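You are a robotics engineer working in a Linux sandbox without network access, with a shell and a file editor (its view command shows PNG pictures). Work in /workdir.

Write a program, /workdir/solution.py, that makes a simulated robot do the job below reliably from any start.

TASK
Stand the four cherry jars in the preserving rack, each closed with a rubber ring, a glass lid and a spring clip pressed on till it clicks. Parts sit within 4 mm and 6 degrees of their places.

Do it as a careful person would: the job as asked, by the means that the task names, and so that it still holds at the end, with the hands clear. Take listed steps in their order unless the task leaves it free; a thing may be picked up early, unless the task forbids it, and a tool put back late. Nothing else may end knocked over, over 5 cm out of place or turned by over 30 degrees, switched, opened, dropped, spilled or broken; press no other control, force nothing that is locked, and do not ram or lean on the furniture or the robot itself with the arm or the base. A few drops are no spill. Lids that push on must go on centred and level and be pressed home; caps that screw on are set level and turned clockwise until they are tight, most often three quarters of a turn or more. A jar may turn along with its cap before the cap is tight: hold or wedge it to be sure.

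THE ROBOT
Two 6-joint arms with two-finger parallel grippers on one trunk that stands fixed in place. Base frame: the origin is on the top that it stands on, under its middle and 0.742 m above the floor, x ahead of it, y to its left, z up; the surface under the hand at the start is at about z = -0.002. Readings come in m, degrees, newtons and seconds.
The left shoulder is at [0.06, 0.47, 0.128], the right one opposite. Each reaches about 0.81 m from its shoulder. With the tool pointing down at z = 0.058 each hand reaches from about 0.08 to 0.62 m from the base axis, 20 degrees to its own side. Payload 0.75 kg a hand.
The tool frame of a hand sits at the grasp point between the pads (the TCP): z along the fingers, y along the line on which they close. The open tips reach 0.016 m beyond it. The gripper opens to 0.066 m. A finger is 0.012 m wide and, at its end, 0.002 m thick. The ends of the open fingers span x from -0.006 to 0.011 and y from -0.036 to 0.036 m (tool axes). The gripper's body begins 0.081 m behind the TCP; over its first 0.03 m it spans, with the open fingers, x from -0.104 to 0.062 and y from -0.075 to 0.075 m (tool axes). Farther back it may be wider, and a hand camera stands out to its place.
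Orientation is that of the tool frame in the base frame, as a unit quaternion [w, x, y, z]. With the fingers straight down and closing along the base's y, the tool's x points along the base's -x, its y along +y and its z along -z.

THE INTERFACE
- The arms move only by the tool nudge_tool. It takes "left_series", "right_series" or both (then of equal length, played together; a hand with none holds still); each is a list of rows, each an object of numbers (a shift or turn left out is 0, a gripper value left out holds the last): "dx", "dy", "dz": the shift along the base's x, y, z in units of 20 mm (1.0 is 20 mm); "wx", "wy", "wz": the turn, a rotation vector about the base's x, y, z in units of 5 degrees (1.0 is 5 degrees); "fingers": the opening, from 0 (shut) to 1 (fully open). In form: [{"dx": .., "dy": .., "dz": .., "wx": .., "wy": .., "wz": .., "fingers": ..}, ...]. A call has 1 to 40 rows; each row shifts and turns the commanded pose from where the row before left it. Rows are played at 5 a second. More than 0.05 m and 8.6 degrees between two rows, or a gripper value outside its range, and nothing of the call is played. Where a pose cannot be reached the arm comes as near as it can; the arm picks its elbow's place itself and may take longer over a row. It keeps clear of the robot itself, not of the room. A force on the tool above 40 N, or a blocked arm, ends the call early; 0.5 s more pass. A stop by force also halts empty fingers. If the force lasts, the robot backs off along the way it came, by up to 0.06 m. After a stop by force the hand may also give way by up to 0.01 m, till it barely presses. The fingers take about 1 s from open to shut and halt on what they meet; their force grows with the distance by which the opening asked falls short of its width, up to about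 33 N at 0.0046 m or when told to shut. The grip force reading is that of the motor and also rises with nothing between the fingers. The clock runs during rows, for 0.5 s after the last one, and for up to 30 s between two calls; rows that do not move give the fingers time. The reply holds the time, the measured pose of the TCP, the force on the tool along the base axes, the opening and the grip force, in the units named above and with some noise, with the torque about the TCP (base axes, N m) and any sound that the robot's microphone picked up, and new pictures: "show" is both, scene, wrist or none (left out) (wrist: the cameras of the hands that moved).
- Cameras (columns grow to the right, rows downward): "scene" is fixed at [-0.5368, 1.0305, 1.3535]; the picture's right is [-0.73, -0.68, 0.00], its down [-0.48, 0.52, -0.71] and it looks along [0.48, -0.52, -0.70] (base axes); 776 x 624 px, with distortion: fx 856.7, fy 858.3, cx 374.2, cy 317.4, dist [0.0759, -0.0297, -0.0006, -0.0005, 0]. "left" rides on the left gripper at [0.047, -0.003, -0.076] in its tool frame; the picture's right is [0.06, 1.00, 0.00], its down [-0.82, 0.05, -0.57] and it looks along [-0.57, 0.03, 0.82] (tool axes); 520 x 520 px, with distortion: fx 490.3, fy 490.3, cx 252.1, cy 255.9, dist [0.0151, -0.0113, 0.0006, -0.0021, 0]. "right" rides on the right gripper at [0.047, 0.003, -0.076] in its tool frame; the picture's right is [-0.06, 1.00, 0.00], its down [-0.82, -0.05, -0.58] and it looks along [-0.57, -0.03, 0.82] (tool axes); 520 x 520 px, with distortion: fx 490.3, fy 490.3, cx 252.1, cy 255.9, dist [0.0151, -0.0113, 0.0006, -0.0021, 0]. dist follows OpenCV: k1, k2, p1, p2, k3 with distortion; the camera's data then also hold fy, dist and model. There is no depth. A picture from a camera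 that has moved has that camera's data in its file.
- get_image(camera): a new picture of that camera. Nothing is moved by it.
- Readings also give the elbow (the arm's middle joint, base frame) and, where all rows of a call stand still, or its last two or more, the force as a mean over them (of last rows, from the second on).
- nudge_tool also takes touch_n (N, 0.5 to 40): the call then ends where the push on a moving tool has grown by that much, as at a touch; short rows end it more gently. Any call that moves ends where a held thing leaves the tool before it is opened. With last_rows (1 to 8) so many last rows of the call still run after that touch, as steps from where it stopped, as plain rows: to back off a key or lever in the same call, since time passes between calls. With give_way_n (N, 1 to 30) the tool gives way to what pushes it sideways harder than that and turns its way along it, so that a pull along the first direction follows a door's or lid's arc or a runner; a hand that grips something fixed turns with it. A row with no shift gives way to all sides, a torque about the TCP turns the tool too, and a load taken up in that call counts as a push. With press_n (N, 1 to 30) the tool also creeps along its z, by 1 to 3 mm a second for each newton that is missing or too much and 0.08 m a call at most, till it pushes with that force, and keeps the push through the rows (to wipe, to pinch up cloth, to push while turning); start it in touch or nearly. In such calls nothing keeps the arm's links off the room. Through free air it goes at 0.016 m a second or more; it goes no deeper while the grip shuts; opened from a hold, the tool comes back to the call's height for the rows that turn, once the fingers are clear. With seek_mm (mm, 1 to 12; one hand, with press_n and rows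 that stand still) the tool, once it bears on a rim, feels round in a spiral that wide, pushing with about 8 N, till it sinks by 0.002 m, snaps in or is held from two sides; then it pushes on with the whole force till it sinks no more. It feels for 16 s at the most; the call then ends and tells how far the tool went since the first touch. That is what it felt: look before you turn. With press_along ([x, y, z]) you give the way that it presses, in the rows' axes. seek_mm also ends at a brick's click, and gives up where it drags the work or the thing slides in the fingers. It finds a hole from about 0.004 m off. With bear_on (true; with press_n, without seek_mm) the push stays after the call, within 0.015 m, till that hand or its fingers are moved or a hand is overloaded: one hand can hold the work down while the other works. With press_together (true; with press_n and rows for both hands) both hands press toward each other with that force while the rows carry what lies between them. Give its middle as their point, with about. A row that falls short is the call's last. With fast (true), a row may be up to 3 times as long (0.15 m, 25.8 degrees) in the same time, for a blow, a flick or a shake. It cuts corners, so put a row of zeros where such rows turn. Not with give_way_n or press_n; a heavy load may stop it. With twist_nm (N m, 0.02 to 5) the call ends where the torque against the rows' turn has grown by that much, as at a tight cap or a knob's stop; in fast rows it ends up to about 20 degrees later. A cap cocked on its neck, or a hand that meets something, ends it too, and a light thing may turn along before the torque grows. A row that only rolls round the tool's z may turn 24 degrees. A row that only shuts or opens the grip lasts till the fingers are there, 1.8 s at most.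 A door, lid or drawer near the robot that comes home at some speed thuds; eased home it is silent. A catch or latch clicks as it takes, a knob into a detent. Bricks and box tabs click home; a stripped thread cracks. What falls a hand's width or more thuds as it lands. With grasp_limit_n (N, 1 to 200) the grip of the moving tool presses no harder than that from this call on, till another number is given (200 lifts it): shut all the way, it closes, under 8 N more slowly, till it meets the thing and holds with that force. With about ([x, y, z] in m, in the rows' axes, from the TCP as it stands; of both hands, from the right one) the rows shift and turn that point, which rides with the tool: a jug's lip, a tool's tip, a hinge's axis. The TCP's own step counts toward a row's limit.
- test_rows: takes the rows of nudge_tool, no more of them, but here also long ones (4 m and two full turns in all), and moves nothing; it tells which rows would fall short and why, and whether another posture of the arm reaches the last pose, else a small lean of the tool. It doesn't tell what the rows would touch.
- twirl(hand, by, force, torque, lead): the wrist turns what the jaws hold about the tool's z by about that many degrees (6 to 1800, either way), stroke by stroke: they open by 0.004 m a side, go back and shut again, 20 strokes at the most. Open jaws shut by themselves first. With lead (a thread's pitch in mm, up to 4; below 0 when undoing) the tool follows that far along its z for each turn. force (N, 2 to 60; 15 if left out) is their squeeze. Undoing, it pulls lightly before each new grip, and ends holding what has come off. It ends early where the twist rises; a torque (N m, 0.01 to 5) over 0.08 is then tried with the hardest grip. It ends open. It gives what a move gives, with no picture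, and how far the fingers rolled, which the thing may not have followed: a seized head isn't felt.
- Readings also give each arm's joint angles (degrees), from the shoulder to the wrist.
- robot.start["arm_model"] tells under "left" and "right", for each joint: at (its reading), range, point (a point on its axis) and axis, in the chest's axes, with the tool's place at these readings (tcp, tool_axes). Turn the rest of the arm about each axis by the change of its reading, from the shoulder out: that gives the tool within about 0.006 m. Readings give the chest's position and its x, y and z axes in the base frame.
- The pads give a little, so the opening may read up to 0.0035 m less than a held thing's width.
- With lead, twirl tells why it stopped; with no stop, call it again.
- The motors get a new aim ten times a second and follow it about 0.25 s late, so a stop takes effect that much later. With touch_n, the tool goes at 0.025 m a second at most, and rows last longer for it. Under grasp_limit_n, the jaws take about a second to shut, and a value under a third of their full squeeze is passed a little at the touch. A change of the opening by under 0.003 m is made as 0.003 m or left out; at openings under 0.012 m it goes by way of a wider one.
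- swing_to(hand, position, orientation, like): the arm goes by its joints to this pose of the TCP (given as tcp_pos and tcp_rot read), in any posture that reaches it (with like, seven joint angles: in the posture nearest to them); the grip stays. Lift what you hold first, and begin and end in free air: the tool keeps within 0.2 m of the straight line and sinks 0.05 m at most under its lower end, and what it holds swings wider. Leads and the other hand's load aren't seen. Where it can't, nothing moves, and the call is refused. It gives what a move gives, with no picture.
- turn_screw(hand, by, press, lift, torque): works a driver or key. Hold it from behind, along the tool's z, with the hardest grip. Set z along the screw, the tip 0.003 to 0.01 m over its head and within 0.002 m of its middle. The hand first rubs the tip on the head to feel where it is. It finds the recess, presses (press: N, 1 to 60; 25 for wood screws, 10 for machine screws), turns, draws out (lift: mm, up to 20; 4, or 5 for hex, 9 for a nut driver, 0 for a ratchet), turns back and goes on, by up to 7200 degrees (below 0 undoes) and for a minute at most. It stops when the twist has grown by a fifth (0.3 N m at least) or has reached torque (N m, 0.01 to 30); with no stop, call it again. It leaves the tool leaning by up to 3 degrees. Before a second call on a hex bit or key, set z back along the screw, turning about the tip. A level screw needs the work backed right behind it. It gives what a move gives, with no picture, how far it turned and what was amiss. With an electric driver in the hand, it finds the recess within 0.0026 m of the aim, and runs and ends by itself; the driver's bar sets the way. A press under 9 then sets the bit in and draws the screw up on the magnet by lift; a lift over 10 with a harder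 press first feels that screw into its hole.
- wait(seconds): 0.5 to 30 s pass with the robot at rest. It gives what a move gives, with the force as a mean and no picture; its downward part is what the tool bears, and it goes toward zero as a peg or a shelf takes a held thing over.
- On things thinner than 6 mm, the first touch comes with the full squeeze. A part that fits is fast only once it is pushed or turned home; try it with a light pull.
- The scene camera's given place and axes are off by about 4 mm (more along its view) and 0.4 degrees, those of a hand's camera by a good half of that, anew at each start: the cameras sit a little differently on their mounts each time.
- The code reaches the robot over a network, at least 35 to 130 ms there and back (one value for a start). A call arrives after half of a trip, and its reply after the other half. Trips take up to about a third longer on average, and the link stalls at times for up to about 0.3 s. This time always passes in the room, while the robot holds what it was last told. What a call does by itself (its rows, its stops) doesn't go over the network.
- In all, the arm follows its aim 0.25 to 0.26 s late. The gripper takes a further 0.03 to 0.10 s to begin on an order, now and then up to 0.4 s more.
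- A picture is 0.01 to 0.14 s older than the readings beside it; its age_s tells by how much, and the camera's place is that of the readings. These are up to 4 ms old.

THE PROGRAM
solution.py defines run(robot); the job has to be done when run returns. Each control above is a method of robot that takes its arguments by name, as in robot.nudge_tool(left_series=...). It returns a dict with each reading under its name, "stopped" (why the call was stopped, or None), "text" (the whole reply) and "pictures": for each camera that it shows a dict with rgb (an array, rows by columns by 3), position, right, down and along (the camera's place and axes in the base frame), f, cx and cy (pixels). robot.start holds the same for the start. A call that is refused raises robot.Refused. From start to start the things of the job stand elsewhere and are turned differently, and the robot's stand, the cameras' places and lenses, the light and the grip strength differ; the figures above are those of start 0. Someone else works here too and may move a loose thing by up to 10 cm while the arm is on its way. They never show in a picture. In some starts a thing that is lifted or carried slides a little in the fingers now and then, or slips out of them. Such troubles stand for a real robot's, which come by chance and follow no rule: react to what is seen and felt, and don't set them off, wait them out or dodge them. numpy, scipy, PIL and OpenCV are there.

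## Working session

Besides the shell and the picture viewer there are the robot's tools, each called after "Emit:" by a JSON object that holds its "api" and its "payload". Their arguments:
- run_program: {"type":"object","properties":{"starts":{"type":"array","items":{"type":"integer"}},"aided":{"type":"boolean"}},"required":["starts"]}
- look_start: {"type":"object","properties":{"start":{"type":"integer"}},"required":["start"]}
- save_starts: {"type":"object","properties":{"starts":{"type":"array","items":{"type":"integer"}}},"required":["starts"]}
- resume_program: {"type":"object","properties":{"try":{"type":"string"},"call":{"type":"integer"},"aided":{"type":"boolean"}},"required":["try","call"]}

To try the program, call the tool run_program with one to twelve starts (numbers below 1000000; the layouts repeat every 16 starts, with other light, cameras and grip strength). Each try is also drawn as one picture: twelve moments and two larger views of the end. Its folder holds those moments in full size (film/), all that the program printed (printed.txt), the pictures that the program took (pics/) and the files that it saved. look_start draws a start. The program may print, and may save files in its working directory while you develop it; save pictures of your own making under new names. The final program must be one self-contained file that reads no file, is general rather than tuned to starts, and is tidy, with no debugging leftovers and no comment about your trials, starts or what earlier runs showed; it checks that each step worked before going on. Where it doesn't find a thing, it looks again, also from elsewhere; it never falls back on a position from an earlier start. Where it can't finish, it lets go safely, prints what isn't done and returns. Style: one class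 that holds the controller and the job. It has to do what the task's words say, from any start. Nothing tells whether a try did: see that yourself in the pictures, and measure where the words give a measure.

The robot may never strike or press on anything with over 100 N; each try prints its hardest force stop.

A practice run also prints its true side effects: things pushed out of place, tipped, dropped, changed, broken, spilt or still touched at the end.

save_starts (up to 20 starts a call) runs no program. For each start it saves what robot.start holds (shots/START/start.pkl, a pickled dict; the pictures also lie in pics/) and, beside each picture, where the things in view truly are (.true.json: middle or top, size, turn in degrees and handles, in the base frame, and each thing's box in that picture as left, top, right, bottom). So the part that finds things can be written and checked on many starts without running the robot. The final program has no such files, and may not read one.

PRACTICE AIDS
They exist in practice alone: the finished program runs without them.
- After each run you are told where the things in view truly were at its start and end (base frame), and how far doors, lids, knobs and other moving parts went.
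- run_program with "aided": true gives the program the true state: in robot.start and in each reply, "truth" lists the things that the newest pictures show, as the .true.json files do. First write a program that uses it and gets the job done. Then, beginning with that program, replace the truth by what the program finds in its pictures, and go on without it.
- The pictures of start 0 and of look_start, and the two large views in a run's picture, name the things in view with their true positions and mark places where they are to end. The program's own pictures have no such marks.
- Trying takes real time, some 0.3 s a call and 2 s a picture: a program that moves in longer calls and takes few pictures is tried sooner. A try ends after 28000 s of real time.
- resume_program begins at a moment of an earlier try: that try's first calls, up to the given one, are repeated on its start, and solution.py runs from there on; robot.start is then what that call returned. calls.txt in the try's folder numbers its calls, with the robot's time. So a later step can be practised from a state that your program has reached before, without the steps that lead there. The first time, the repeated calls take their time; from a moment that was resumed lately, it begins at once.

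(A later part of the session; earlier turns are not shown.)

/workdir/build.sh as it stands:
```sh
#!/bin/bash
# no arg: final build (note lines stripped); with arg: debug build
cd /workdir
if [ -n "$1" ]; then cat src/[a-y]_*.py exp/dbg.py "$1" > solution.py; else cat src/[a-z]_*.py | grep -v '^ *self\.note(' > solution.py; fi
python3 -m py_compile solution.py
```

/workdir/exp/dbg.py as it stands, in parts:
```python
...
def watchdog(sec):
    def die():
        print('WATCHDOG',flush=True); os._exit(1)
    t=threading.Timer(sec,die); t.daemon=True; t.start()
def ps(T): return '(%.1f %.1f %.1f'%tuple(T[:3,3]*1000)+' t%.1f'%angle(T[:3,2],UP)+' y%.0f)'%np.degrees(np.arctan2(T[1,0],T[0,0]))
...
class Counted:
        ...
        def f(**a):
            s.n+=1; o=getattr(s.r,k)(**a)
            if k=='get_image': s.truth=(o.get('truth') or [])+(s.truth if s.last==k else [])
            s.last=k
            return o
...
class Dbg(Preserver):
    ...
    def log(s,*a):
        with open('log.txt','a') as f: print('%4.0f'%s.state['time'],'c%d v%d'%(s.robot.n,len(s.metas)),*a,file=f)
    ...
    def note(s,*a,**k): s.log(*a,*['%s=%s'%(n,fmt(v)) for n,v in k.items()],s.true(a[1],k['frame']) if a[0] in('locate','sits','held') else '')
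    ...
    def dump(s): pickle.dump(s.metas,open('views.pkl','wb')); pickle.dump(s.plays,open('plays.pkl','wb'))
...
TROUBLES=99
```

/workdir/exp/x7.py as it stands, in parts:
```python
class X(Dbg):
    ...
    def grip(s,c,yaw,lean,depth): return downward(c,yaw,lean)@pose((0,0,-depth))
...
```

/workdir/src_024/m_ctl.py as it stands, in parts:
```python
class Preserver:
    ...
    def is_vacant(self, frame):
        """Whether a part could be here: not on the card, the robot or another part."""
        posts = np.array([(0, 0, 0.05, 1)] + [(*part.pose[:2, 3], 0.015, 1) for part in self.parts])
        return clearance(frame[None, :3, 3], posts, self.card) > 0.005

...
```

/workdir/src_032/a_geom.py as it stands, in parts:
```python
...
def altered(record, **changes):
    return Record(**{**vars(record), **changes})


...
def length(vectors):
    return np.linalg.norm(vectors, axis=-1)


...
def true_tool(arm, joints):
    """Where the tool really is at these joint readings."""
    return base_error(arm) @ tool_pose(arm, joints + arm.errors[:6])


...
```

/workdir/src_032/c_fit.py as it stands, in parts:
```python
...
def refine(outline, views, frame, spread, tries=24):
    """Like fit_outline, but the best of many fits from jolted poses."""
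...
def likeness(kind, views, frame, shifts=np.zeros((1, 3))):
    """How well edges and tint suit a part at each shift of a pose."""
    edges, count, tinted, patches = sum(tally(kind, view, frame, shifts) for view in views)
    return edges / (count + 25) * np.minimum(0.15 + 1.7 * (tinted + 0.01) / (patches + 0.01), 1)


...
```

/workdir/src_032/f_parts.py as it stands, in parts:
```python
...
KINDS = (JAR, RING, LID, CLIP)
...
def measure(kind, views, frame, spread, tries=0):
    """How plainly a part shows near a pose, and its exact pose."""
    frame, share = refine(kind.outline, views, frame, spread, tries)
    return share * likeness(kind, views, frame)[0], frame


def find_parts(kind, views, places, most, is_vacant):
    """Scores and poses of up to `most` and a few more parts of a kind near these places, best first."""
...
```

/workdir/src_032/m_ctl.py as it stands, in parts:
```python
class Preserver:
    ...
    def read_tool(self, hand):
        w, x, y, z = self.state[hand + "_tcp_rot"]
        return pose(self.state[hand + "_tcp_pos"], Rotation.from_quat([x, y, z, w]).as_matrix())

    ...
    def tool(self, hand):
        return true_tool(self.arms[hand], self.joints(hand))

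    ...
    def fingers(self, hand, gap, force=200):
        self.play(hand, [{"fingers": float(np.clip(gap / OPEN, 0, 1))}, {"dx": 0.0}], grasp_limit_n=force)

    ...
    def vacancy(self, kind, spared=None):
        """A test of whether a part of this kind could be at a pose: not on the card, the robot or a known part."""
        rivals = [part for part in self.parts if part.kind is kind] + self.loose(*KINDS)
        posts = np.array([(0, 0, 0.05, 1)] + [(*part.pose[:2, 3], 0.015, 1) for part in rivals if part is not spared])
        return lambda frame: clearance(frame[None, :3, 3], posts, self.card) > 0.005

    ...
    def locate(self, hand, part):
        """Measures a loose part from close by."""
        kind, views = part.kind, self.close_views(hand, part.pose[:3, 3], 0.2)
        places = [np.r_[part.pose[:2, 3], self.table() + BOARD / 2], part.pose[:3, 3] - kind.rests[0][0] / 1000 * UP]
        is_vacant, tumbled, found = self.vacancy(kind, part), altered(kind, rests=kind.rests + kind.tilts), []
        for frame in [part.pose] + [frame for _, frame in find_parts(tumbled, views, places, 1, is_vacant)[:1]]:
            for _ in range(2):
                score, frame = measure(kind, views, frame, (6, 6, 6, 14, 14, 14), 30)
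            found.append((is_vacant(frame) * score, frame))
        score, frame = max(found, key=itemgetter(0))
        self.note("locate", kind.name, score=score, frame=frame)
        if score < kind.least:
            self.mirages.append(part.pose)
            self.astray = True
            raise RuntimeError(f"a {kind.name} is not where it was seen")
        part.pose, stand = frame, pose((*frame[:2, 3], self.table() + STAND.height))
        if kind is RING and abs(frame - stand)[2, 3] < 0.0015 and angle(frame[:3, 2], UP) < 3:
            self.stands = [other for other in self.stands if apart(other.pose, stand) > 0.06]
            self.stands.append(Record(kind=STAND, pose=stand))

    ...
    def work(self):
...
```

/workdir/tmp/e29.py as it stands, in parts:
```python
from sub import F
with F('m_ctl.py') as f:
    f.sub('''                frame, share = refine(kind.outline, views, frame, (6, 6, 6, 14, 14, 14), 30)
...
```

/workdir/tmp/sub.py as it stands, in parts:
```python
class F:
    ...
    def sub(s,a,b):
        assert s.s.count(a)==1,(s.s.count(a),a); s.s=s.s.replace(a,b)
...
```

```bash
cd /workdir/tmp && python3 - <<'E'
from sub import F
with F('m_ctl.py') as f:
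    f.sub("""        is_vacant, tumbled, found = self.vacancy(kind, part), altered(kind, rests=kind.rests + kind.tilts), []
        for frame in [part.pose] + [frame for _, frame in find_parts(tumbled, views, places, 1, is_vacant)[:1]]:
            for _ in range(2):
                score, frame = measure(kind, views, frame, (6, 6, 6, 14, 14, 14), 30)
            found.append((is_vacant(frame) * score, frame))
        score, frame = max(found, key=itemgetter(0))
        self.note("locate", kind.name, score=score, frame=frame)
        if score < kind.least:
""","""        is_vacant, starts, found = self.vacancy(kind, part), [part.pose], []
        for rests in (kind.rests, kind.tilts):
            starts += [frame for _, frame in find_parts(altered(kind, rests=rests), views, places, 1, is_vacant)[:1]]
        for frame in starts:
            for _ in range(2):
                frame, share = refine(kind.outline, views, frame, (6, 6, 6, 14, 14, 14), 30)
            is_likely = is_vacant(frame) and share * likeness(kind, views, frame)[0] > kind.least
            found.append((is_likely * share, frame))
        share, frame = max(found, key=itemgetter(0))
        self.note("locate", kind.name, score=share, frame=frame)
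        if share < 0.22:
""")
E
cd .. && ./build.sh && cat src/a_geom.py src/b_view.py src/e_room.py src/z_run.py
```

```text
"""Stands four cherry jars in the preserving rack and closes each with ring, lid and clip."""

from itertools import product
from operator import itemgetter
from types import SimpleNamespace as Record

import cv2
import numpy as np
from scipy import ndimage
from scipy.spatial import cKDTree
from scipy.spatial.transform import Rotation

HANDS = ("left", "right")
OTHER = {"left": "right", "right": "left"}
SIDE = {"left": 1, "right": -1}
UP = np.array([0.0, 0.0, 1.0])
CHANCE = np.random.default_rng(0)


def altered(record, **changes):
    return Record(**{**vars(record), **changes})


# ---------------------------------------------------------------- poses (4 x 4, m and degrees)

def pose(position=(0, 0, 0), turn=(0, 0, 0)):
    """A pose from a position and a rotation vector or matrix."""
    turn = np.asarray(turn, float)
    result = np.eye(4)
    result[:3, :3] = turn if turn.ndim == 2 else cv2.Rodrigues(np.radians(turn))[0]
    result[:3, 3] = position
    return result


def turned(x=0.0, y=0.0, z=0.0):
    return pose(turn=(x, y, z))


def inverse(frame):
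    return pose(-frame[:3, 3] @ frame[:3, :3], frame[:3, :3].T)


def apply(frame, points):
    return np.asarray(points) @ frame[:3, :3].T + frame[:3, 3]


def turn_between(start, end):
    """The rotation vector, in the outer axes, that takes one orientation to another."""
    return Rotation.from_matrix(end[:3, :3] @ start[:3, :3].T).as_rotvec(degrees=True)


def moved(frame, step):
    """A pose shifted along (mm) and turned about (degrees) the outer axes."""
    return pose(frame[:3, 3] + step[:3] / 1000, (pose(turn=step[3:]) @ frame)[:3, :3])


def difference(start, end):
    """The step that `moved` needs to get from one pose to another."""
    return np.r_[(end - start)[:3, 3] * 1000, turn_between(start, end)]


def blend(start, end, share):
    return moved(start, share * difference(start, end))


def length(vectors):
    return np.linalg.norm(vectors, axis=-1)


def unit(vectors):
    return np.asarray(vectors) / np.maximum(length(vectors), 1e-12)[..., None]


def apart(first, second):
    """The level distance between two poses."""
    return length((first - second)[:2, 3])


def angle(first, second):
    return np.degrees(np.arccos(np.clip(unit(first) @ unit(second), -1, 1)))


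def descend(misfit, values, rounds, outlier=3.0, trusted=0):
    """Gauss-Newton; misfits past the first `trusted` count less once they exceed `outlier`."""
    for _ in range(rounds):
        misses = misfit(values)
        slopes = np.column_stack([misfit(values + nudge) - misses
                                  for nudge in np.eye(len(values)) * 1e-3]) * 1e3
        weights = 1 / (1 + (misses / outlier) ** 2)
        weights[:trusted] = 1
        normal = slopes.T * weights
        values = values - np.linalg.solve(normal @ slopes + 1e-6 * np.eye(len(values)), normal @ misses)
    return values


def box_points(*spans, step=20):
    """Points that fill a box whose spans are given in mm."""
    return np.array(list(product(*(np.linspace(low, high, int(np.ceil((high - low) / step)) + 1)
                                   for low, high in spans)))) / 1000


def downward(position, yaw=0.0, lean=0.0):
    """A tool pointing down whose camera faces `yaw`; `lean` swings the tips that way."""
    return pose(position, (0, 0, yaw)) @ turned(y=180 - lean)


# ---------------------------------------------------------------- arm model

def make_arm(model, chest):
    """Link lengths and joint ranges from the robot's own description; no errors known yet."""
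    points = np.array(model["point"]) + chest
    upper = points[3] - points[1]
    return Record(
        shoulder=points[1],
        links=(length(upper), length(points[5] - points[3]), length(model["tcp"] + chest - points[5])),
        crank=90 - angle(upper, np.cross(model["axis"][1], UP)) - model["at"][1],
        limits=np.delete(model["range"], 2, axis=0),
        errors=np.zeros(len(ERROR_SPREAD)))


SOFTNESS = np.array([0.0, 0.203, 0.117, 0.8, 0.5, 0.0])
PLAY = np.array([0.15, 0.70, 0.22, 0.12, 0.19, 0.16])
PLAY_PER_NM = 0.06
# Joint offsets, base shift (mm) and tilt, camera shift (mm) and turn.
ERROR_SPREAD = np.array([1.5] * 6 + [2.5] * 3 + [0.4] * 2 + [2.0] * 3 + [0.3] * 3)


def link_frames(arm, joints):
    """Poses of the upper arm, forearm, wrist and tool."""
    waist, shoulder, elbow, roll, pitch, twist = joints
    upper = pose(arm.shoulder, (0, 0, waist)) @ turned(y=shoulder + arm.crank)
    fore = upper @ pose((0, 0, arm.links[0]), (0, elbow - arm.crank, 0))
    wrist = fore @ pose((0, 0, arm.links[1]), (0, 0, roll)) @ turned(y=pitch)
    return upper, fore, wrist, wrist @ pose((0, 0, arm.links[2]), (0, 0, twist))


def tool_pose(arm, joints):
    return link_frames(arm, joints)[3]


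def joints_for(arm, tool):
    """Elbow-up joint angles for a tool pose; the elbow comes out straight if it is too far."""
    upper, fore, hand = arm.links
    wrist = tool[:3, 3] - hand * tool[:3, 2] - arm.shoulder
    span = np.clip(length(wrist), 0.02, upper + fore - 1e-9)
    waist = np.degrees(np.arctan2(wrist[1], wrist[0]))
    slope = angle(wrist, UP)
    first = slope - np.degrees(np.arccos((upper ** 2 + span ** 2 - fore ** 2) / (2 * upper * span)))
    second = slope + np.degrees(np.arccos((fore ** 2 + span ** 2 - upper ** 2) / (2 * fore * span)))
    rest = turned(y=-second) @ turned(z=-waist) @ tool
    last = np.degrees([np.arctan2(rest[1, 2], rest[0, 2]), np.arccos(np.clip(rest[2, 2], -1, 1)),
                       np.arctan2(rest[2, 1], -rest[2, 0])])
    return np.array([waist, first - arm.crank, second - first + arm.crank, *last])


def joint_torques(arm, joints, loads):
    """Joint torques from loads, each (link, point on the link, force in the base axes)."""
    frames = link_frames(arm, joints)
    upper, fore, wrist, tool = frames
    axes = np.array([UP, upper[:3, 1], fore[:3, 1], fore[:3, 2], wrist[:3, 1], tool[:3, 2]])
    pivots = np.array([frame[:3, 3] for frame in (upper, upper, fore, wrist, wrist, wrist)])
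    torques = np.zeros(6)
    for link, point, force in loads:
        moments = np.cross(apply(frames[link], point) - pivots, force)
        count = (2, 4, 5, 6)[link]
        torques[:count] += (axes * moments).sum(1)[:count]
    return torques


def weight_torques(arm, joints, load=0.0):
    return joint_torques(arm, joints, [
        (0, (0, 0, 0.2), -7.8 * UP), (1, (0, 0, 0.15), -7.4 * UP),
        (3, (-0.012, 0, -0.11), -7.4 * UP), (3, (0, 0, 0), -load * UP)])


def base_error(arm):
    return pose(arm.shoulder + arm.errors[6:9] / 1000, (*arm.errors[9:11], 0)) @ pose(-arm.shoulder)


def true_tool(arm, joints):
    """Where the tool really is at these joint readings."""
    return base_error(arm) @ tool_pose(arm, joints + arm.errors[:6])


def readings_for(arm, tool):
    """The joint readings at which the tool really has this pose."""
    return joints_for(arm, inverse(base_error(arm)) @ tool) - arm.errors[:6]


def joint_room(arm, tool):
    """Degrees to the nearest joint end, straight elbow or straight wrist."""
    joints = readings_for(arm, tool)
    bend = joints[2] + min(arm.errors[2], 0) - arm.crank
    return min(*(joints - arm.limits[:, 0]), *(arm.limits[:, 1] - joints), (bend - 10) / 2, joints[4] - 12)


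def lead_pose(arm, joints, sense, load=0.0):
    """The command at which soft joints with friction, moving in `sense`, get to `joints`."""
    torques = weight_torques(arm, joints, load)
    return tool_pose(arm, joints - SOFTNESS * torques + sense * (PLAY + PLAY_PER_NM * abs(torques)))


# ---------------------------------------------------------------- pictures

def make_view(picture):
    """An undistorted picture with its lens and the camera pose that the robot reports."""
    lens = np.array([[picture["f"], 0, picture["cx"]],
                     [0, picture.get("fy", picture["f"]), picture["cy"]], [0, 0, 1]])
    axes = np.column_stack([picture["right"], picture["down"], picture["along"]])
    rgb = cv2.undistort(np.ascontiguousarray(picture["rgb"], np.uint8), lens,
                        np.array(picture.get("dist", np.zeros(5)), float))
    return Record(rgb=rgb, lens=lens,
                  pose=pose(picture["position"], Rotation.from_matrix(axes).as_matrix()))


def true_camera(arm, joints, camera):
    """Where a hand camera that is reported at `camera` really is."""
    mount = inverse(tool_pose(arm, joints)) @ camera
    return true_tool(arm, joints) @ mount @ pose(arm.errors[11:14] / 1000, arm.errors[14:])


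def project(view, points):
    seen = apply(inverse(view.pose), points) @ view.lens.T
    return seen[..., :2] / np.maximum(seen[..., 2:], 1e-3)


def rays(view, pixels):
    flat = (np.asarray(pixels, float) - view.lens[:2, 2]) / view.lens[[0, 1], [0, 1]]
    return unit(flat @ view.pose[:3, :2].T + view.pose[:3, 2])


def on_level(view, pixels, height):
    """The points at a given height that lie behind these pixels."""
    along = rays(view, pixels)
    return view.pose[:3, 3] + along * (height - view.pose[2, 3]) / np.minimum(along[..., 2:], -0.05)


def sample(image, pixels, outside=0):
    pixels = np.asarray(pixels, np.float32)
    grid = pixels if pixels.ndim == 3 else pixels[None]
    values = cv2.remap(image, grid, None, cv2.INTER_LINEAR, borderValue=(outside,) * 3)
    return values if pixels.ndim == 3 else values[0]


def level_grid(middle, half, step):
    """A square of points on a level plane; columns run along x and rows along y."""
    ticks = np.arange(-half, half, step)
    return np.stack([*np.meshgrid(ticks, ticks), np.zeros((len(ticks),) * 2)], -1) + middle


def wood_votes(view, grid):
    """For a grid of points: 1 where the colour of the boards shows, -1 where another does, else 0."""
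    pixels = project(view, grid)
    red, green, blue = np.log(sample(cv2.blur(view.rgb, (5, 5)), pixels) + 6.0).transpose(2, 0, 1)
    seen = sample(view.free, pixels) * (length(grid - view.pose[:3, 3]) < 0.5)
    return seen * np.where((green - blue > 0.28) & (abs(red - green - 0.28) < 0.28), 1, -1)


# ---------------------------------------------------------------- the rack and its holes

HOLE_PITCH = 0.076 / 6
COLLAR_OFFSET = 0.043


def dark_dots(view, middle, half=0.15, step=0.0005):
    """Places of hole-sized dark dots on the level plane round `middle`."""
    grid = level_grid(middle, half, step)
    grey = np.log(sample(view.rgb.astype(np.float32).mean(2), project(view, grid)) + 8)
    size = 2.6
    smooth = cv2.GaussianBlur(grey, (0, 0), size)
    xx, yy, xy = (cv2.Sobel(smooth, -1, *order) * size ** 2 / 4 for order in ((2, 0), (0, 2), (1, 1)))
    both = xx + yy
    weaker = both / 2 - np.hypot((xx - yy) / 2, xy)
    peaks = (weaker == ndimage.maximum_filter(weaker, 9)) & (weaker > 0.05) & (weaker > 0.383 * both)
    row, column = np.array(np.nonzero(peaks[1:-1, 1:-1])) + 1
    dots = grid[row, column]
    for axis, (down, right) in enumerate(((0, 1), (1, 0))):
        after, before = both[row + down, column + right], both[row - down, column - right]
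        bend = np.maximum(2 * both[row, column] - after - before, 1e-6)
        dots[:, axis] += step * np.clip((after - before) / (2 * bend), -1, 1)
    return dots


def is_hole(cells):
    from_collar = length(np.abs(cells) * HOLE_PITCH - COLLAR_OFFSET)
    ring = (cells ** 2).sum(-1)
    return (ring > 0) & (ring <= 45) & ((from_collar < 0.025) | (from_collar > 0.031))


def grow_lattice(dots):
    """Which of the dots lie on one square lattice, and their cells on it."""
    pairs = cKDTree(dots).query_pairs(1.2 * HOLE_PITCH, output_type="ndarray")
    steps = dots[pairs[:, 0]] - dots[pairs[:, 1]]
    full = length(steps) > 0.82 * HOLE_PITCH
    best = np.zeros(len(dots), bool), dots
    if full.sum() < 8:
        return best
    turn = np.angle(np.exp(4j * np.arctan2(steps[full, 1], steps[full, 0])).sum(), deg=True) / 4
    axes = turned(z=turn)[:2, :2] / np.median(length(steps[full]))
    flat = np.column_stack([dots, np.ones(len(dots))])
    for seed in np.argsort(-np.bincount(pairs[full].ravel()))[:8]:
        cells = (dots - dots[seed]) @ axes
        for radius in (2.3, 3.5, 5, 8, 14, 14):
            on = (length(cells - cells.round()) < (0.22 if radius < 10 else 0.1)) & (length(cells) < radius)
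            if on.sum() < 5:
                break
            warp = cv2.findHomography(dots[on], cells[on].round())[0] if radius > 4 and on.sum() > 15 else None
            if warp is None:
                cells = flat @ np.linalg.lstsq(flat[on], cells[on].round(), rcond=None)[0]
            else:
                cells = cv2.perspectiveTransform(dots[None], warp)[0]
        if on.sum() == len(np.unique(cells[on].round(), axis=0)) > best[0].sum():
            best = on, cells.round()
    return best


def plate_pose(view, cells, pixels, guess):
    """The rack's pose from matched holes, and how many of them agree with it."""
    points = np.column_stack([cells * HOLE_PITCH, np.zeros(len(cells))])
    start = inverse(view.pose) @ guess
    turn, shift = cv2.Rodrigues(start[:3, :3])[0], start[:3, 3:].copy()
    for _ in range(3):
        if len(points) < 6:
            return guess, 0
        _, turn, shift = cv2.solvePnP(points, pixels, view.lens, None, turn, shift, True)
        misses = length(cv2.projectPoints(points, turn, shift, view.lens, None)[0][:, 0] - pixels)
        keep = misses < max(2.5 * np.median(misses), 0.2)
        points, pixels = points[keep], pixels[keep]
    return view.pose @ pose(shift.ravel(), np.degrees(turn.ravel())), int((misses < 0.6).sum())


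def find_rack(view, middle):
    """The pose of the rack's plate, with x most nearly ahead, if its holes show near `middle`."""
    dots = dark_dots(view, middle)
    if len(dots) < 20:
        return None
    on, cells = grow_lattice(dots[:, :2])
    if on.sum() < 20:
        return None
    dots, cells = dots[on], cells[on]
    second, first = sorted((is_hole(cells + shift).sum(), shift)
                           for shift in product(range(-7, 8), repeat=2))[-2:]
    cells = cells + first[1]
    flat = np.column_stack([cells, np.ones(len(cells))])
    ahead, _, centre = np.linalg.lstsq(flat, dots, rcond=None)[0]
    guess = pose(centre, (0, 0, np.degrees(np.arctan2(ahead[1], ahead[0]))))
    real = is_hole(cells)
    found, count = plate_pose(view, cells[real], project(view, dots[real]), guess)
    if count < 18 or angle(found[:3, 2], UP) > 12:
        return None
    return Record(pose=found, sure=count >= 35 and first[0] - second[0] >= 4)


# ---------------------------------------------------------------- room round the gripper

PAD = np.array([0.0038, 0.0, 0.016])
CAMERA_AT = np.array([0.047, 0.0, -0.076])
OPEN = 0.066
BOARD = 0.008
BACK = pose((0, 0, -0.04))
GRIPPER = np.vstack([box_points((-30, 30), (-75, 75), (-81, -81), step=10),
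                     box_points((-30, 30), (-75, 75), (-105, -105), step=30),
                     box_points((41, 63), (-11, 11), (-94, -72), step=11),
                     box_points((-116, -50), (-23, 23), (-92, -92), step=12),
                     box_points((-116, -50), (-23, 23), (-138, -115), step=23),
                     box_points((-38, 22), (-30, 30), (-230, -120), step=30)])


def finger_points(gap):
    depth = np.arange(0, 0.09, 0.011)[:, None]
    inner = [PAD + (x, gap / 2, 0) + depth * (slope, 0, -1) for x, slope in ((-0.005, -0.33), (0.005, 0.21))]
    points = np.vstack(inner + [PAD + (0, gap / 2 + 0.002, 0) + depth * (slope, 0.31, -1) for slope in (-0.2, 0.1)])
    return np.vstack([points, points * (1, -1, 1)])


def clearance(points, posts, card):
    """The least distance from points to upright cylinders (x, y, radius, top) and to the card."""
    aside = length(points[:, None, :2] - posts[:, :2]) - posts[:, 2]
    behind, across, height = apply(inverse(card), points).T
    from_card = np.max([0.5 * height - 0.87 * behind, abs(across) - 0.215, height - 0.265], axis=0)
    return min(np.maximum(aside, points[:, 2:] - posts[:, 3]).min(), from_card.min())


def own_room(arm, tool, points):
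    """The least distance from points on the tool to the arm's own foot and upper arm."""
    upper, _, _, tool = link_frames(arm, readings_for(arm, tool))
    points = apply(tool, points)
    foot, limb = abs(points - arm.shoulder + (0.06, 0, 0.128)) - (0.147, 0.077, 0.077), apply(inverse(upper), points)
    return min(length(foot.clip(0)).min() - 0.018, length(limb - limb[:, 2:].clip(0, 0.3) * UP).min() - 0.05)


def viewpoint(target, distance, yaw, lean=0.0, roll=0.0):
    """A tool pose whose camera has `target` a little above the middle of its picture."""
    tool = downward((0, 0, 0), yaw, lean) @ turned(x=roll)
    return pose(target - apply(tool, CAMERA_AT + distance * unit([-0.45, 0, 0.89]))) @ tool


def raised(frame, height):
    return pose(height * UP) @ frame


def aloft(arm, tool, level):
    """A tool pose lifted to a level; it leans outward where the elbow would have to stretch."""
    tool = raised(tool, max(level - tool[2, 3], 0))
    upper, fore, hand = arm.links
    reach = tool[:3, 3] - arm.shoulder
    cosine = (reach @ reach + hand ** 2 - (0.965 * (upper + fore)) ** 2) / (2 * hand * length(reach))
    excess = max(angle(tool[:3, 2], reach) - np.degrees(np.arccos(np.clip(cosine, -1, 1))), 0)
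    return moved(tool, np.r_[0, 0, 0, excess * unit(np.cross(tool[:3, 2], reach))])


def nearest_joints(arm, tool):
    """Joint readings that come near a pose while keeping off joint ends and straight limbs."""
    low, high = (arm.limits + (3, -3)).T
    low[4], joints = 12, readings_for(arm, tool)
    fold = max(arm.crank + 14 - joints[2], 0) * np.array([0, -0.5, 1, 0, -0.5, 0])
    return np.clip(joints + fold, low, high)


def bearing(arm, point):
    return np.degrees(np.arctan2(*(point - arm.shoulder)[1::-1]))


def straight_path(arm, start, goal, step=0.03):
    count = int(max(length((goal - start)[:3, 3]) / step, length(turn_between(start, goal)) / 7)) + 1
    return [nearest_joints(arm, blend(start, goal, (k + 1) / count)) for k in range(count)]


def joint_path(first, last):
    """Joint readings from first to last, three to a row."""
    return list(np.linspace(first, last, 3 * int(max(abs(last - first) / (4, 4, 6, 8, 8, 8)) + 1) + 1))


def run(robot):
    Preserver(robot).work()
```

```bash
cd /workdir && for f in runs/02[3-7]_*/log.txt runs/03[12]_*/log.txt; do awk -v f=$(echo $f | cut -d/ -f2) '/ plan /{k=$5} /TEXT.*held thing left/{print f,$1,k,$5,$6,$7,$8,$9,$10,($0~/thud/?"thud":"")}' $f; done; echo; cat runs/027_*/log.txt runs/03[12]_*/log.txt runs/026_*/log.txt | grep TROUBLE | sed 's/.*TROUBLE //; s/row [0-9]*//; s/[0-9.]* N//' | cut -c1-70 | sort | uniq -c | sort -rn
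```

```text
024_start25 666 ring left follow travel (168.3 -54.4 151.8 thud
024_start30 617 ring left follow line (173.6 -48.5 18.6 
027_start38 651 ring left follow line (162.2 -1.1 16.8 
032_start49 995 lid right follow travel (361.7 -144.9 143.9 
032_start49 1570 clip left follow travel (82.7 242.4 128.0 thud
032_start53 668 ring left follow line (148.4 -89.5 15.4 
032_start56 1265 clip left follow travel (302.5 242.3 173.2 thud

      5 a jar is not where it was seen 
      4 stopped in  (left hand): the held thing left the tool; the commanded p
      4 a part does not sit in its place 
      4 a clip is not where it was seen 
      3 the ring is squeezed 
      3 the lid has been moved 
      1 the ring has slipped out 
      1 the jar does not go into its place 
      1 the fingers do not get round the ring 
      1 the fingers do not get round the clip 
      1 the clip has been moved 
      1 stopped in  (right hand): the held thing left the tool; the commanded 
      1 stopped in  (right hand): the force on the tool passed its limit at  (
      1 a pose was out of reach 
      1 a clip does not click 
```

```bash
cd /workdir && W=170 ./lg 032_start49 975 1140 "sits\|creep"; grep -h "held " runs/02[67]_*/log.txt runs/03[12]_*/log.txt | grep -v TEXT | awk '{s=$0; sub(/.*step=\[/,"",s); sub(/\].*/,"",s); split(s,a," "); if (a[1]^2+a[3]^2>9 || a[5]^2>25) print $1,$5,$6,"["s"]",$(NF-4),$(NF-3),$(NF-2),$(NF-1)}' | grep -v "clip share=0.[01]" | head -50
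```

```text
 978 c449 v143 locate lid sc0.42 (362.0 -143.2 4.2 t0.4 y-0) TRUE d[-2.0 -5.2 0.2] t0 y-89
 978 c449 v143 plan lid right 5 cost=[0.4 0.7 0] goals=1 (380.2 82.4 70.6 t0.0 y87) 
 983 c452 v144 pre s0.61 step=[-0.2 0 0 0 0 0] 
 989 c456 v144 fingers take 57.4 12.2 [0 0.3 0]
 995 c461 v144 TEXT right follow travel (361.7 -144.9 143.9 t157.1 y-135) ['stopped in row 5 (right hand): the held thing left the tool
 995 c461 v144 TROUBLE stopped in row 5 (right hand): the held thing left the tool
475 ring share=0.54 [0.2 -0.4 5.7 0 0.1 0] d[3.8 1.9 0.6] t0
577 ring share=0.50 [0.3 0 3.1 -0.6 -1.0 0] d[3.6 3.5 -0.3] t1
623 ring share=0.56 [0.4 0.1 3.1 0 0.9 0] d[3.1 2.6 0.6] t1
581 ring share=0.52 [1.2 0.1 2.9 0.4 0.9 0] d[3.1 3.8 0.8] t1
1403 clip share=0.21 [4.0 0 1.0 -0.3 17.0 0.5] d[-2.6 3.8 -1.5] t89
487 ring share=0.40 [-0.6 0 3.8 -0.1 -0.4 0] d[0.9 -2.4 0.6] t0
545 ring share=0.47 [0.4 -0.2 3.6 0.2 -0.6 0] d[0 -1.1 0.7] t0
594 ring share=0.54 [0.8 0.2 3.1 0.1 -0.8 0] d[-0.4 -2.1 0.6] t1
863 ring share=0.48 [1.1 -0.2 2.6 0.5 -6.4 0] d[-1.4 -4.1 0.3] t6
1066 lid share=0.30 [0.5 0.1 6.9 0.2 -1.4 0] d[-1.5 -4.1 0.2] t2
621 ring share=0.44 [0.2 0.1 3.0 -0.1 -0.1 0] d[0.9 -3.5 0] t0
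664 ring share=0.49 [1.0 0.1 5.9 0 -0.6 0] d[1.5 -2.7 0.2] t0
706 ring share=0.51 [0.5 0.1 3.6 0 -0.4 0] d[0.1 -3.5 0.6] t0
1181 clip share=0.62 [0.8 -0.4 3.0 -0.4 -0.9 0.6] d[-2.8 2.8 -2.6] t91
651 stopped in [ 651 c306 v97 TROUBLE stopped in row 2 (left hand): the held thing left the tool; the commanded pose is now the measured one ] is now the measured
994 ring share=0.11 [-1.6 -0.1 13.7 0 23.9 0] d[-1.1 -81.1 9.8] t0
1297 clip share=0.36 [-0.4 -0.1 3.1 -0.1 0.3 0.2] d[-15.3 88.5 36.8] t0
492 ring share=0.52 [-0.7 -0.1 3.7 -0.1 0.6 0] d[-0.5 0 0.4] t1
632 ring share=0.38 [-0.5 0 3.4 0 0.1 0] d[0.7 -0.2 0.7] t0
821 ring share=0.42 [1.0 0.1 3.2 0.1 0.1 0] d[-0.2 -0.6 0.3] t0
1691 clip share=0.47 [-0.8 0.2 3.7 0.2 0.7 0] d[1.6 2.4 -1.7] t0
1618 clip share=0.44 [1.1 0.1 1.5 -0.1 11.5 0.4] d[4.6 1.2 0.1] t89
865 ring share=0.50 [0.2 -0.2 3.3 0.7 1.4 -0.1] d[3.3 2.7 1.1] t2
617 ring share=0.68 [0 0 4.4 0.2 -0.2 0] d[0.6 -1.4 0.3] t1
507 ring share=0.74 [-0.4 -0.3 3.9 0 0.3 0] d[2.8 1.6 1.1] t0
741 ring share=0.52 [0.6 0.1 3.2 -0.5 -1.1 0] d[4.1 2.4 0.8] t1
857 ring share=0.52 [0.3 -0.1 4.5 0.1 -0.2 0] d[2.7 3.5 0.5] t0
1261 clip share=0.41 [-1.2 0 1.1 -0.2 5.1 0.6] d[-0.9 -0.4 -0.8] t90
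1630 clip share=0.38 [-0.2 0 0.2 -0.1 -6.1 0.4] d[-2.1 -0.6 0.3] t90
1732 clip share=0.40 [-0.9 0.2 3.2 0.1 -1.6 0] d[1.9 1.8 0] t0
757 ring share=0.77 [1.0 -0.1 3.4 1.2 1.3 -0.1] d[-0.4 0.2 1.1] t2
775 ring share=0.60 [-0.5 -0.1 4.3 0.1 -0.2 0] d[0.3 0 1.0] t0
830 ring share=0.40 [0.6 -0.2 3.6 -0.1 -0.3 0] d[0.3 -1.7 1.0] t0
1110 clip share=0.45 [-2.8 -0.4 10.1 -0.2 2.0 0.1] d[0.3 -5.4 -9.2] t90
995 stopped in [ 995 c461 v144 TROUBLE stopped in row 5 (right hand): the held thing left the tool; the commanded pose is now the measured one ] is now the measured
1570 stopped in [1570 c747 v222 TROUBLE stopped in row 6 (left hand): the held thing left the tool; the commanded pose is now the measured one ] is now the measured
498 ring share=0.44 [1.0 -0.2 5.5 0 0 0] d[1.6 -3.1 0.1] t0
550 ring share=0.53 [0.5 0 4.1 -0.1 -0.1 0] d[1.3 -2.5 -0.1] t0
595 ring share=0.57 [0.8 -0.2 4.3 0.1 -0.3 0] d[0.2 -3.1 0.5] t0
659 ring share=0.49 [0.1 -0.5 3.5 1.2 0.8 0] d[3.5 5.2 0.6] t2
845 lid share=0.39 [-0.4 0.1 4.1 -0.1 -2.3 0] d[4.0 4.7 -0.6] t2
1151 clip share=0.40 [-3.0 -0.3 11.1 -0.2 4.4 0] d[4.0 0.5 -11.4] t89
336 jar share=0.09 [-0.5 0.1 8.9 0.1 -0.8 0] d[-15.6 4.1 -13.1] t28
344 jar share=0.09 [3.9 0 5.6 0.1 13.9 0] d[-11.6 3.5 -8.6] t28
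354 jar share=0.10 [-0.3 0 20.2 -0.1 -2.6 0] d[-12.9 4.1 -23.4] t28
362 jar share=0.11 [7.9 0.3 2.7 0.3 23.0 0] d[-8.0 2.8 -4.9] t28
541 jar share=0.17 [5.3 0.1 1.5 -0.1 3.3 0] d[-5.9 6.5 1.7] t18
551 jar share=0.32 [1.6 0.4 1.6 -0.6 10.8 0] d[-3.2 4.2 0] t10
668 stopped in [ 668 c317 v98 TROUBLE stopped in row 2 (left hand): the held thing left the tool; the commanded pose is now the measured one ] is now the measured
630 ring share=0.38 [-0.5 0.4 4.6 -0.2 0.1 0] d[0.6 0 0.6] t0
```

```bash
cd /workdir && awk '$1+0>=995 && $1+0<=1100' runs/032_start49/log.txt | grep -v "sits\|creep\|rack share" | cut -c1-170; awk '$1+0>=1570 && $1+0<=1700' runs/032_start49/log.txt | grep  "survey\|locate\|plan" | cut -c1-170;  awk '$1+0>=1800 && $1+0<=2000' runs/032_start49/log.txt | grep  "survey\|locate\|plan" | cut -c1-170
```

```text
 995 c461 v144   TEXT right follow travel (361.7 -144.9 143.9 t157.1 y-135) ['stopped in row 5 (right hand): the held thing left the tool; the commanded pose is now the m
 995 c461 v144 TROUBLE stopped in row 5 (right hand): the held thing left the tool; the commanded pose is now the measured one 
1598 c757 v224 locate clip score=0.35 frame=(279.1 510.6 -1.9 t89.8 y13) TRUE d[67.1 237.6 -6.9] t90 y7
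1598 c757 v224 plan clip left 18 cost=[1.2 2.9 14.9] goals=241 frame=(416.0 296.0 13.3 t11.0 y-30) 
1652 c780 v229 locate clip score=0.36 frame=(418.2 297.0 12.5 t0.2 y-30) TRUE d[206.2 24.0 7.5] t90 y7
1652 c780 v229 plan clip left 4 cost=[0 0 0] goals=1 frame=(380.9 82.6 68.1 t0.0 y86) 
1800 c854 v243 locate clip score=0.36 frame=(231.9 326.3 12.4 t0.2 y-4) TRUE d[1.9 -3.7 0.4] t0 y-3
1800 c854 v243 plan clip left 4 cost=[0 0 0] goals=1 frame=(295.5 87.8 68.1 t0.0 y87) 
1900 c907 v254 locate clip score=0.09 frame=(171.5 -590.8 9.8 t173.0 y-93) TRUE d[-205.5 -592.8 -57.2] t0 y87
```

```bash
cd /workdir && awk '$1+0>=996 && $1+0<=2100' runs/032_start49/log.txt | grep  "survey\|locate\|plan\|TROUBLE" | cut -c1-150
```

```text
1114 c516 v168 survey jar 
1114 c516 v168 survey ring 
1114 c516 v168 survey lid 0.44@341,-363,1/1 0.41@280,-205,4/0 0.38@361,-146,4/0 0.27@408,-249,4/1 0.13@376,-3,61/5 0.11@380,82,62/6 
1114 c516 v168 survey clip 0.28@278,510,2/90 0.25@204,400,2/89 0.23@33,280,-2/92 0.21@200,-579,8/176 0.14@216,266,-1/92 0.11@142,370,1/88 
1148 c526 v172 locate lid score=0.43 frame=(361.0 -145.7 4.2 t0.3 y0) TRUE d[-3.0 -4.7 0.2] t0 y-89
1148 c526 v172 plan lid right 5 cost=[0.8 0.9 0] goals=1 frame=(380.3 82.5 70.6 t0.0 y87) 
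1193 c553 v179 locate lid score=0.42 frame=(280.0 -205.2 3.9 t0.3 y0) TRUE d[-3.0 -4.2 -0.1] t0 y162
1193 c553 v179 plan lid right 5 cost=[0.4 0.8 0] goals=1 frame=(295.3 87.6 70.6 t0.0 y87) 
1238 c579 v186 locate lid score=0.39 frame=(407.8 -249.2 4.2 t0.4 y0) TRUE d[-3.2 -5.2 0.2] t0 y-30
1238 c579 v186 plan lid right 3 cost=[0 0 0] goals=1 frame=(375.9 -3.0 70.6 t0.0 y87) 
1285 c608 v193 locate lid score=0.42 frame=(339.1 -363.2 3.8 t0.3 y-0) TRUE d[-4.9 -5.2 -0.2] t0 y116
1285 c608 v193 plan lid right 2 cost=[0 0 0] goals=1 frame=(290.8 2.0 70.6 t0.0 y87) 
1349 c643 v202 locate clip score=0.34 frame=(203.5 400.8 5.7 t89.7 y-20) TRUE d[2.5 -4.2 0.7] t90 y-20
1349 c643 v202 plan clip left 25 cost=[5.4 2.9 14.8] goals=241 frame=(280.0 428.0 13.3 t11.0 y-180) 
1406 c665 v207 locate clip score=0.38 frame=(280.8 423.6 12.0 t0.1 y1) TRUE d[2.8 -4.4 0] t0 y-178
1406 c665 v207 plan clip left 5 cost=[0.1 0.1 0] goals=1 frame=(376.8 -4.0 68.1 t0.0 y87) 
1486 c713 v216 locate clip score=0.35 frame=(32.4 280.3 -3.2 t90.8 y-143) TRUE d[1.4 -2.7 -0.2] t90 y-143
1486 c713 v216 plan clip left 31 cost=[0 0 29.9] goals=241 frame=(100.0 264.0 -2.8 t90.0 y-120) 
1534 c735 v221 locate clip score=0.38 frame=(99.3 264.2 -3.2 t90.9 y61) TRUE d[1.3 -2.8 -0.2] t90 y-118
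1534 c735 v221 plan clip left 25 cost=[0.5 2.9 14.6] goals=241 frame=(240.0 332.0 13.3 t11.0 y-60) 
1570 c747 v222 TROUBLE stopped in row 6 (left hand): the held thing left the tool; the commanded pose is now the measured one 
1598 c757 v224 locate clip score=0.35 frame=(279.1 510.6 -1.9 t89.8 y13) TRUE d[67.1 237.6 -6.9] t90 y7
1598 c757 v224 plan clip left 18 cost=[1.2 2.9 14.9] goals=241 frame=(416.0 296.0 13.3 t11.0 y-30) 
1652 c780 v229 locate clip score=0.36 frame=(418.2 297.0 12.5 t0.2 y-30) TRUE d[206.2 24.0 7.5] t90 y7
1652 c780 v229 plan clip left 4 cost=[0 0 0] goals=1 frame=(380.9 82.6 68.1 t0.0 y86) 
1737 c828 v238 locate clip score=0.43 frame=(102.3 275.9 -3.1 t88.6 y12) TRUE d[1.3 -3.1 -0.1] t90 y-168
1737 c828 v238 plan clip left 18 cost=[0.4 2.9 14.6] goals=241 frame=(232.0 332.0 13.3 t11.0 y-180) 
1800 c854 v243 locate clip score=0.36 frame=(231.9 326.3 12.4 t0.2 y-4) TRUE d[1.9 -3.7 0.4] t0 y-3
1800 c854 v243 plan clip left 4 cost=[0 0 0] goals=1 frame=(295.5 87.8 68.1 t0.0 y87) 
1900 c907 v254 locate clip score=0.09 frame=(171.5 -590.8 9.8 t173.0 y-93) TRUE d[-205.5 -592.8 -57.2] t0 y87
1900 c907 v254 TROUBLE a clip is not where it was seen 
2018 c962 v278 survey jar 
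2018 c962 v278 survey ring 
2018 c962 v278 survey lid 
2018 c962 v278 survey clip 0.10@203,-575,8/176 0.19@216,266,-2/89 0.15@128,-373,8/179 
2054 c972 v282 locate clip score=0.44 frame=(213.8 269.1 4.7 t89.1 y6) TRUE d[1.8 -3.9 -0.3] t90 y7
2054 c972 v282 plan clip left 18 cost=[0.4 2.9 14.6] goals=241 frame=(240.0 352.0 13.3 t11.0 y-180) 
```

```bash
cd /workdir && cat > exp/j3.py <<'E'
LIMIT=4500; TROUBLES=18
class Dropper(Dbg):
    def __init__(s,robot):
        super().__init__(robot); s.rng=np.random.default_rng(int(abs(s.read_tool('left')[0,3])*1e5))
        s.due={k.name:s.rng.integers(0,4) for k in KINDS}
    def follow(s,hand,path):
        a=s.arms[hand]
        if a.part and sys._getframe(2).f_code.co_name=='bring':
            P=np.array([s.tool(hand)[:3,3]]+[true_tool(a,q)[:3,3] for q in path]); d=np.cumsum(length(np.diff(P,axis=0)))
            if d[-1]>0.15:
                n=a.part.kind.name; s.due[n]-=1
                if s.due[n]==-1:
                    i=min(int(np.searchsorted(d,s.rng.uniform(0.07,0.2))),len(path)-1)
                    super().follow(hand,path[:i+1]); s.fingers(hand,a.grip.opening); s.log('DROP',n,ps(s.tool(hand)@a.held),'rack',ps(s.rack))
                    raise RuntimeError('DROP '+n)
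        super().follow(hand,path)
def run(robot):
    watchdog(9000); s=Dropper(robot)
    try: s.work()
    except Exception: traceback.print_exc(file=sys.stdout)
    s.dump()
E
./build.sh exp/j3.py
```

```text
(no output)
```

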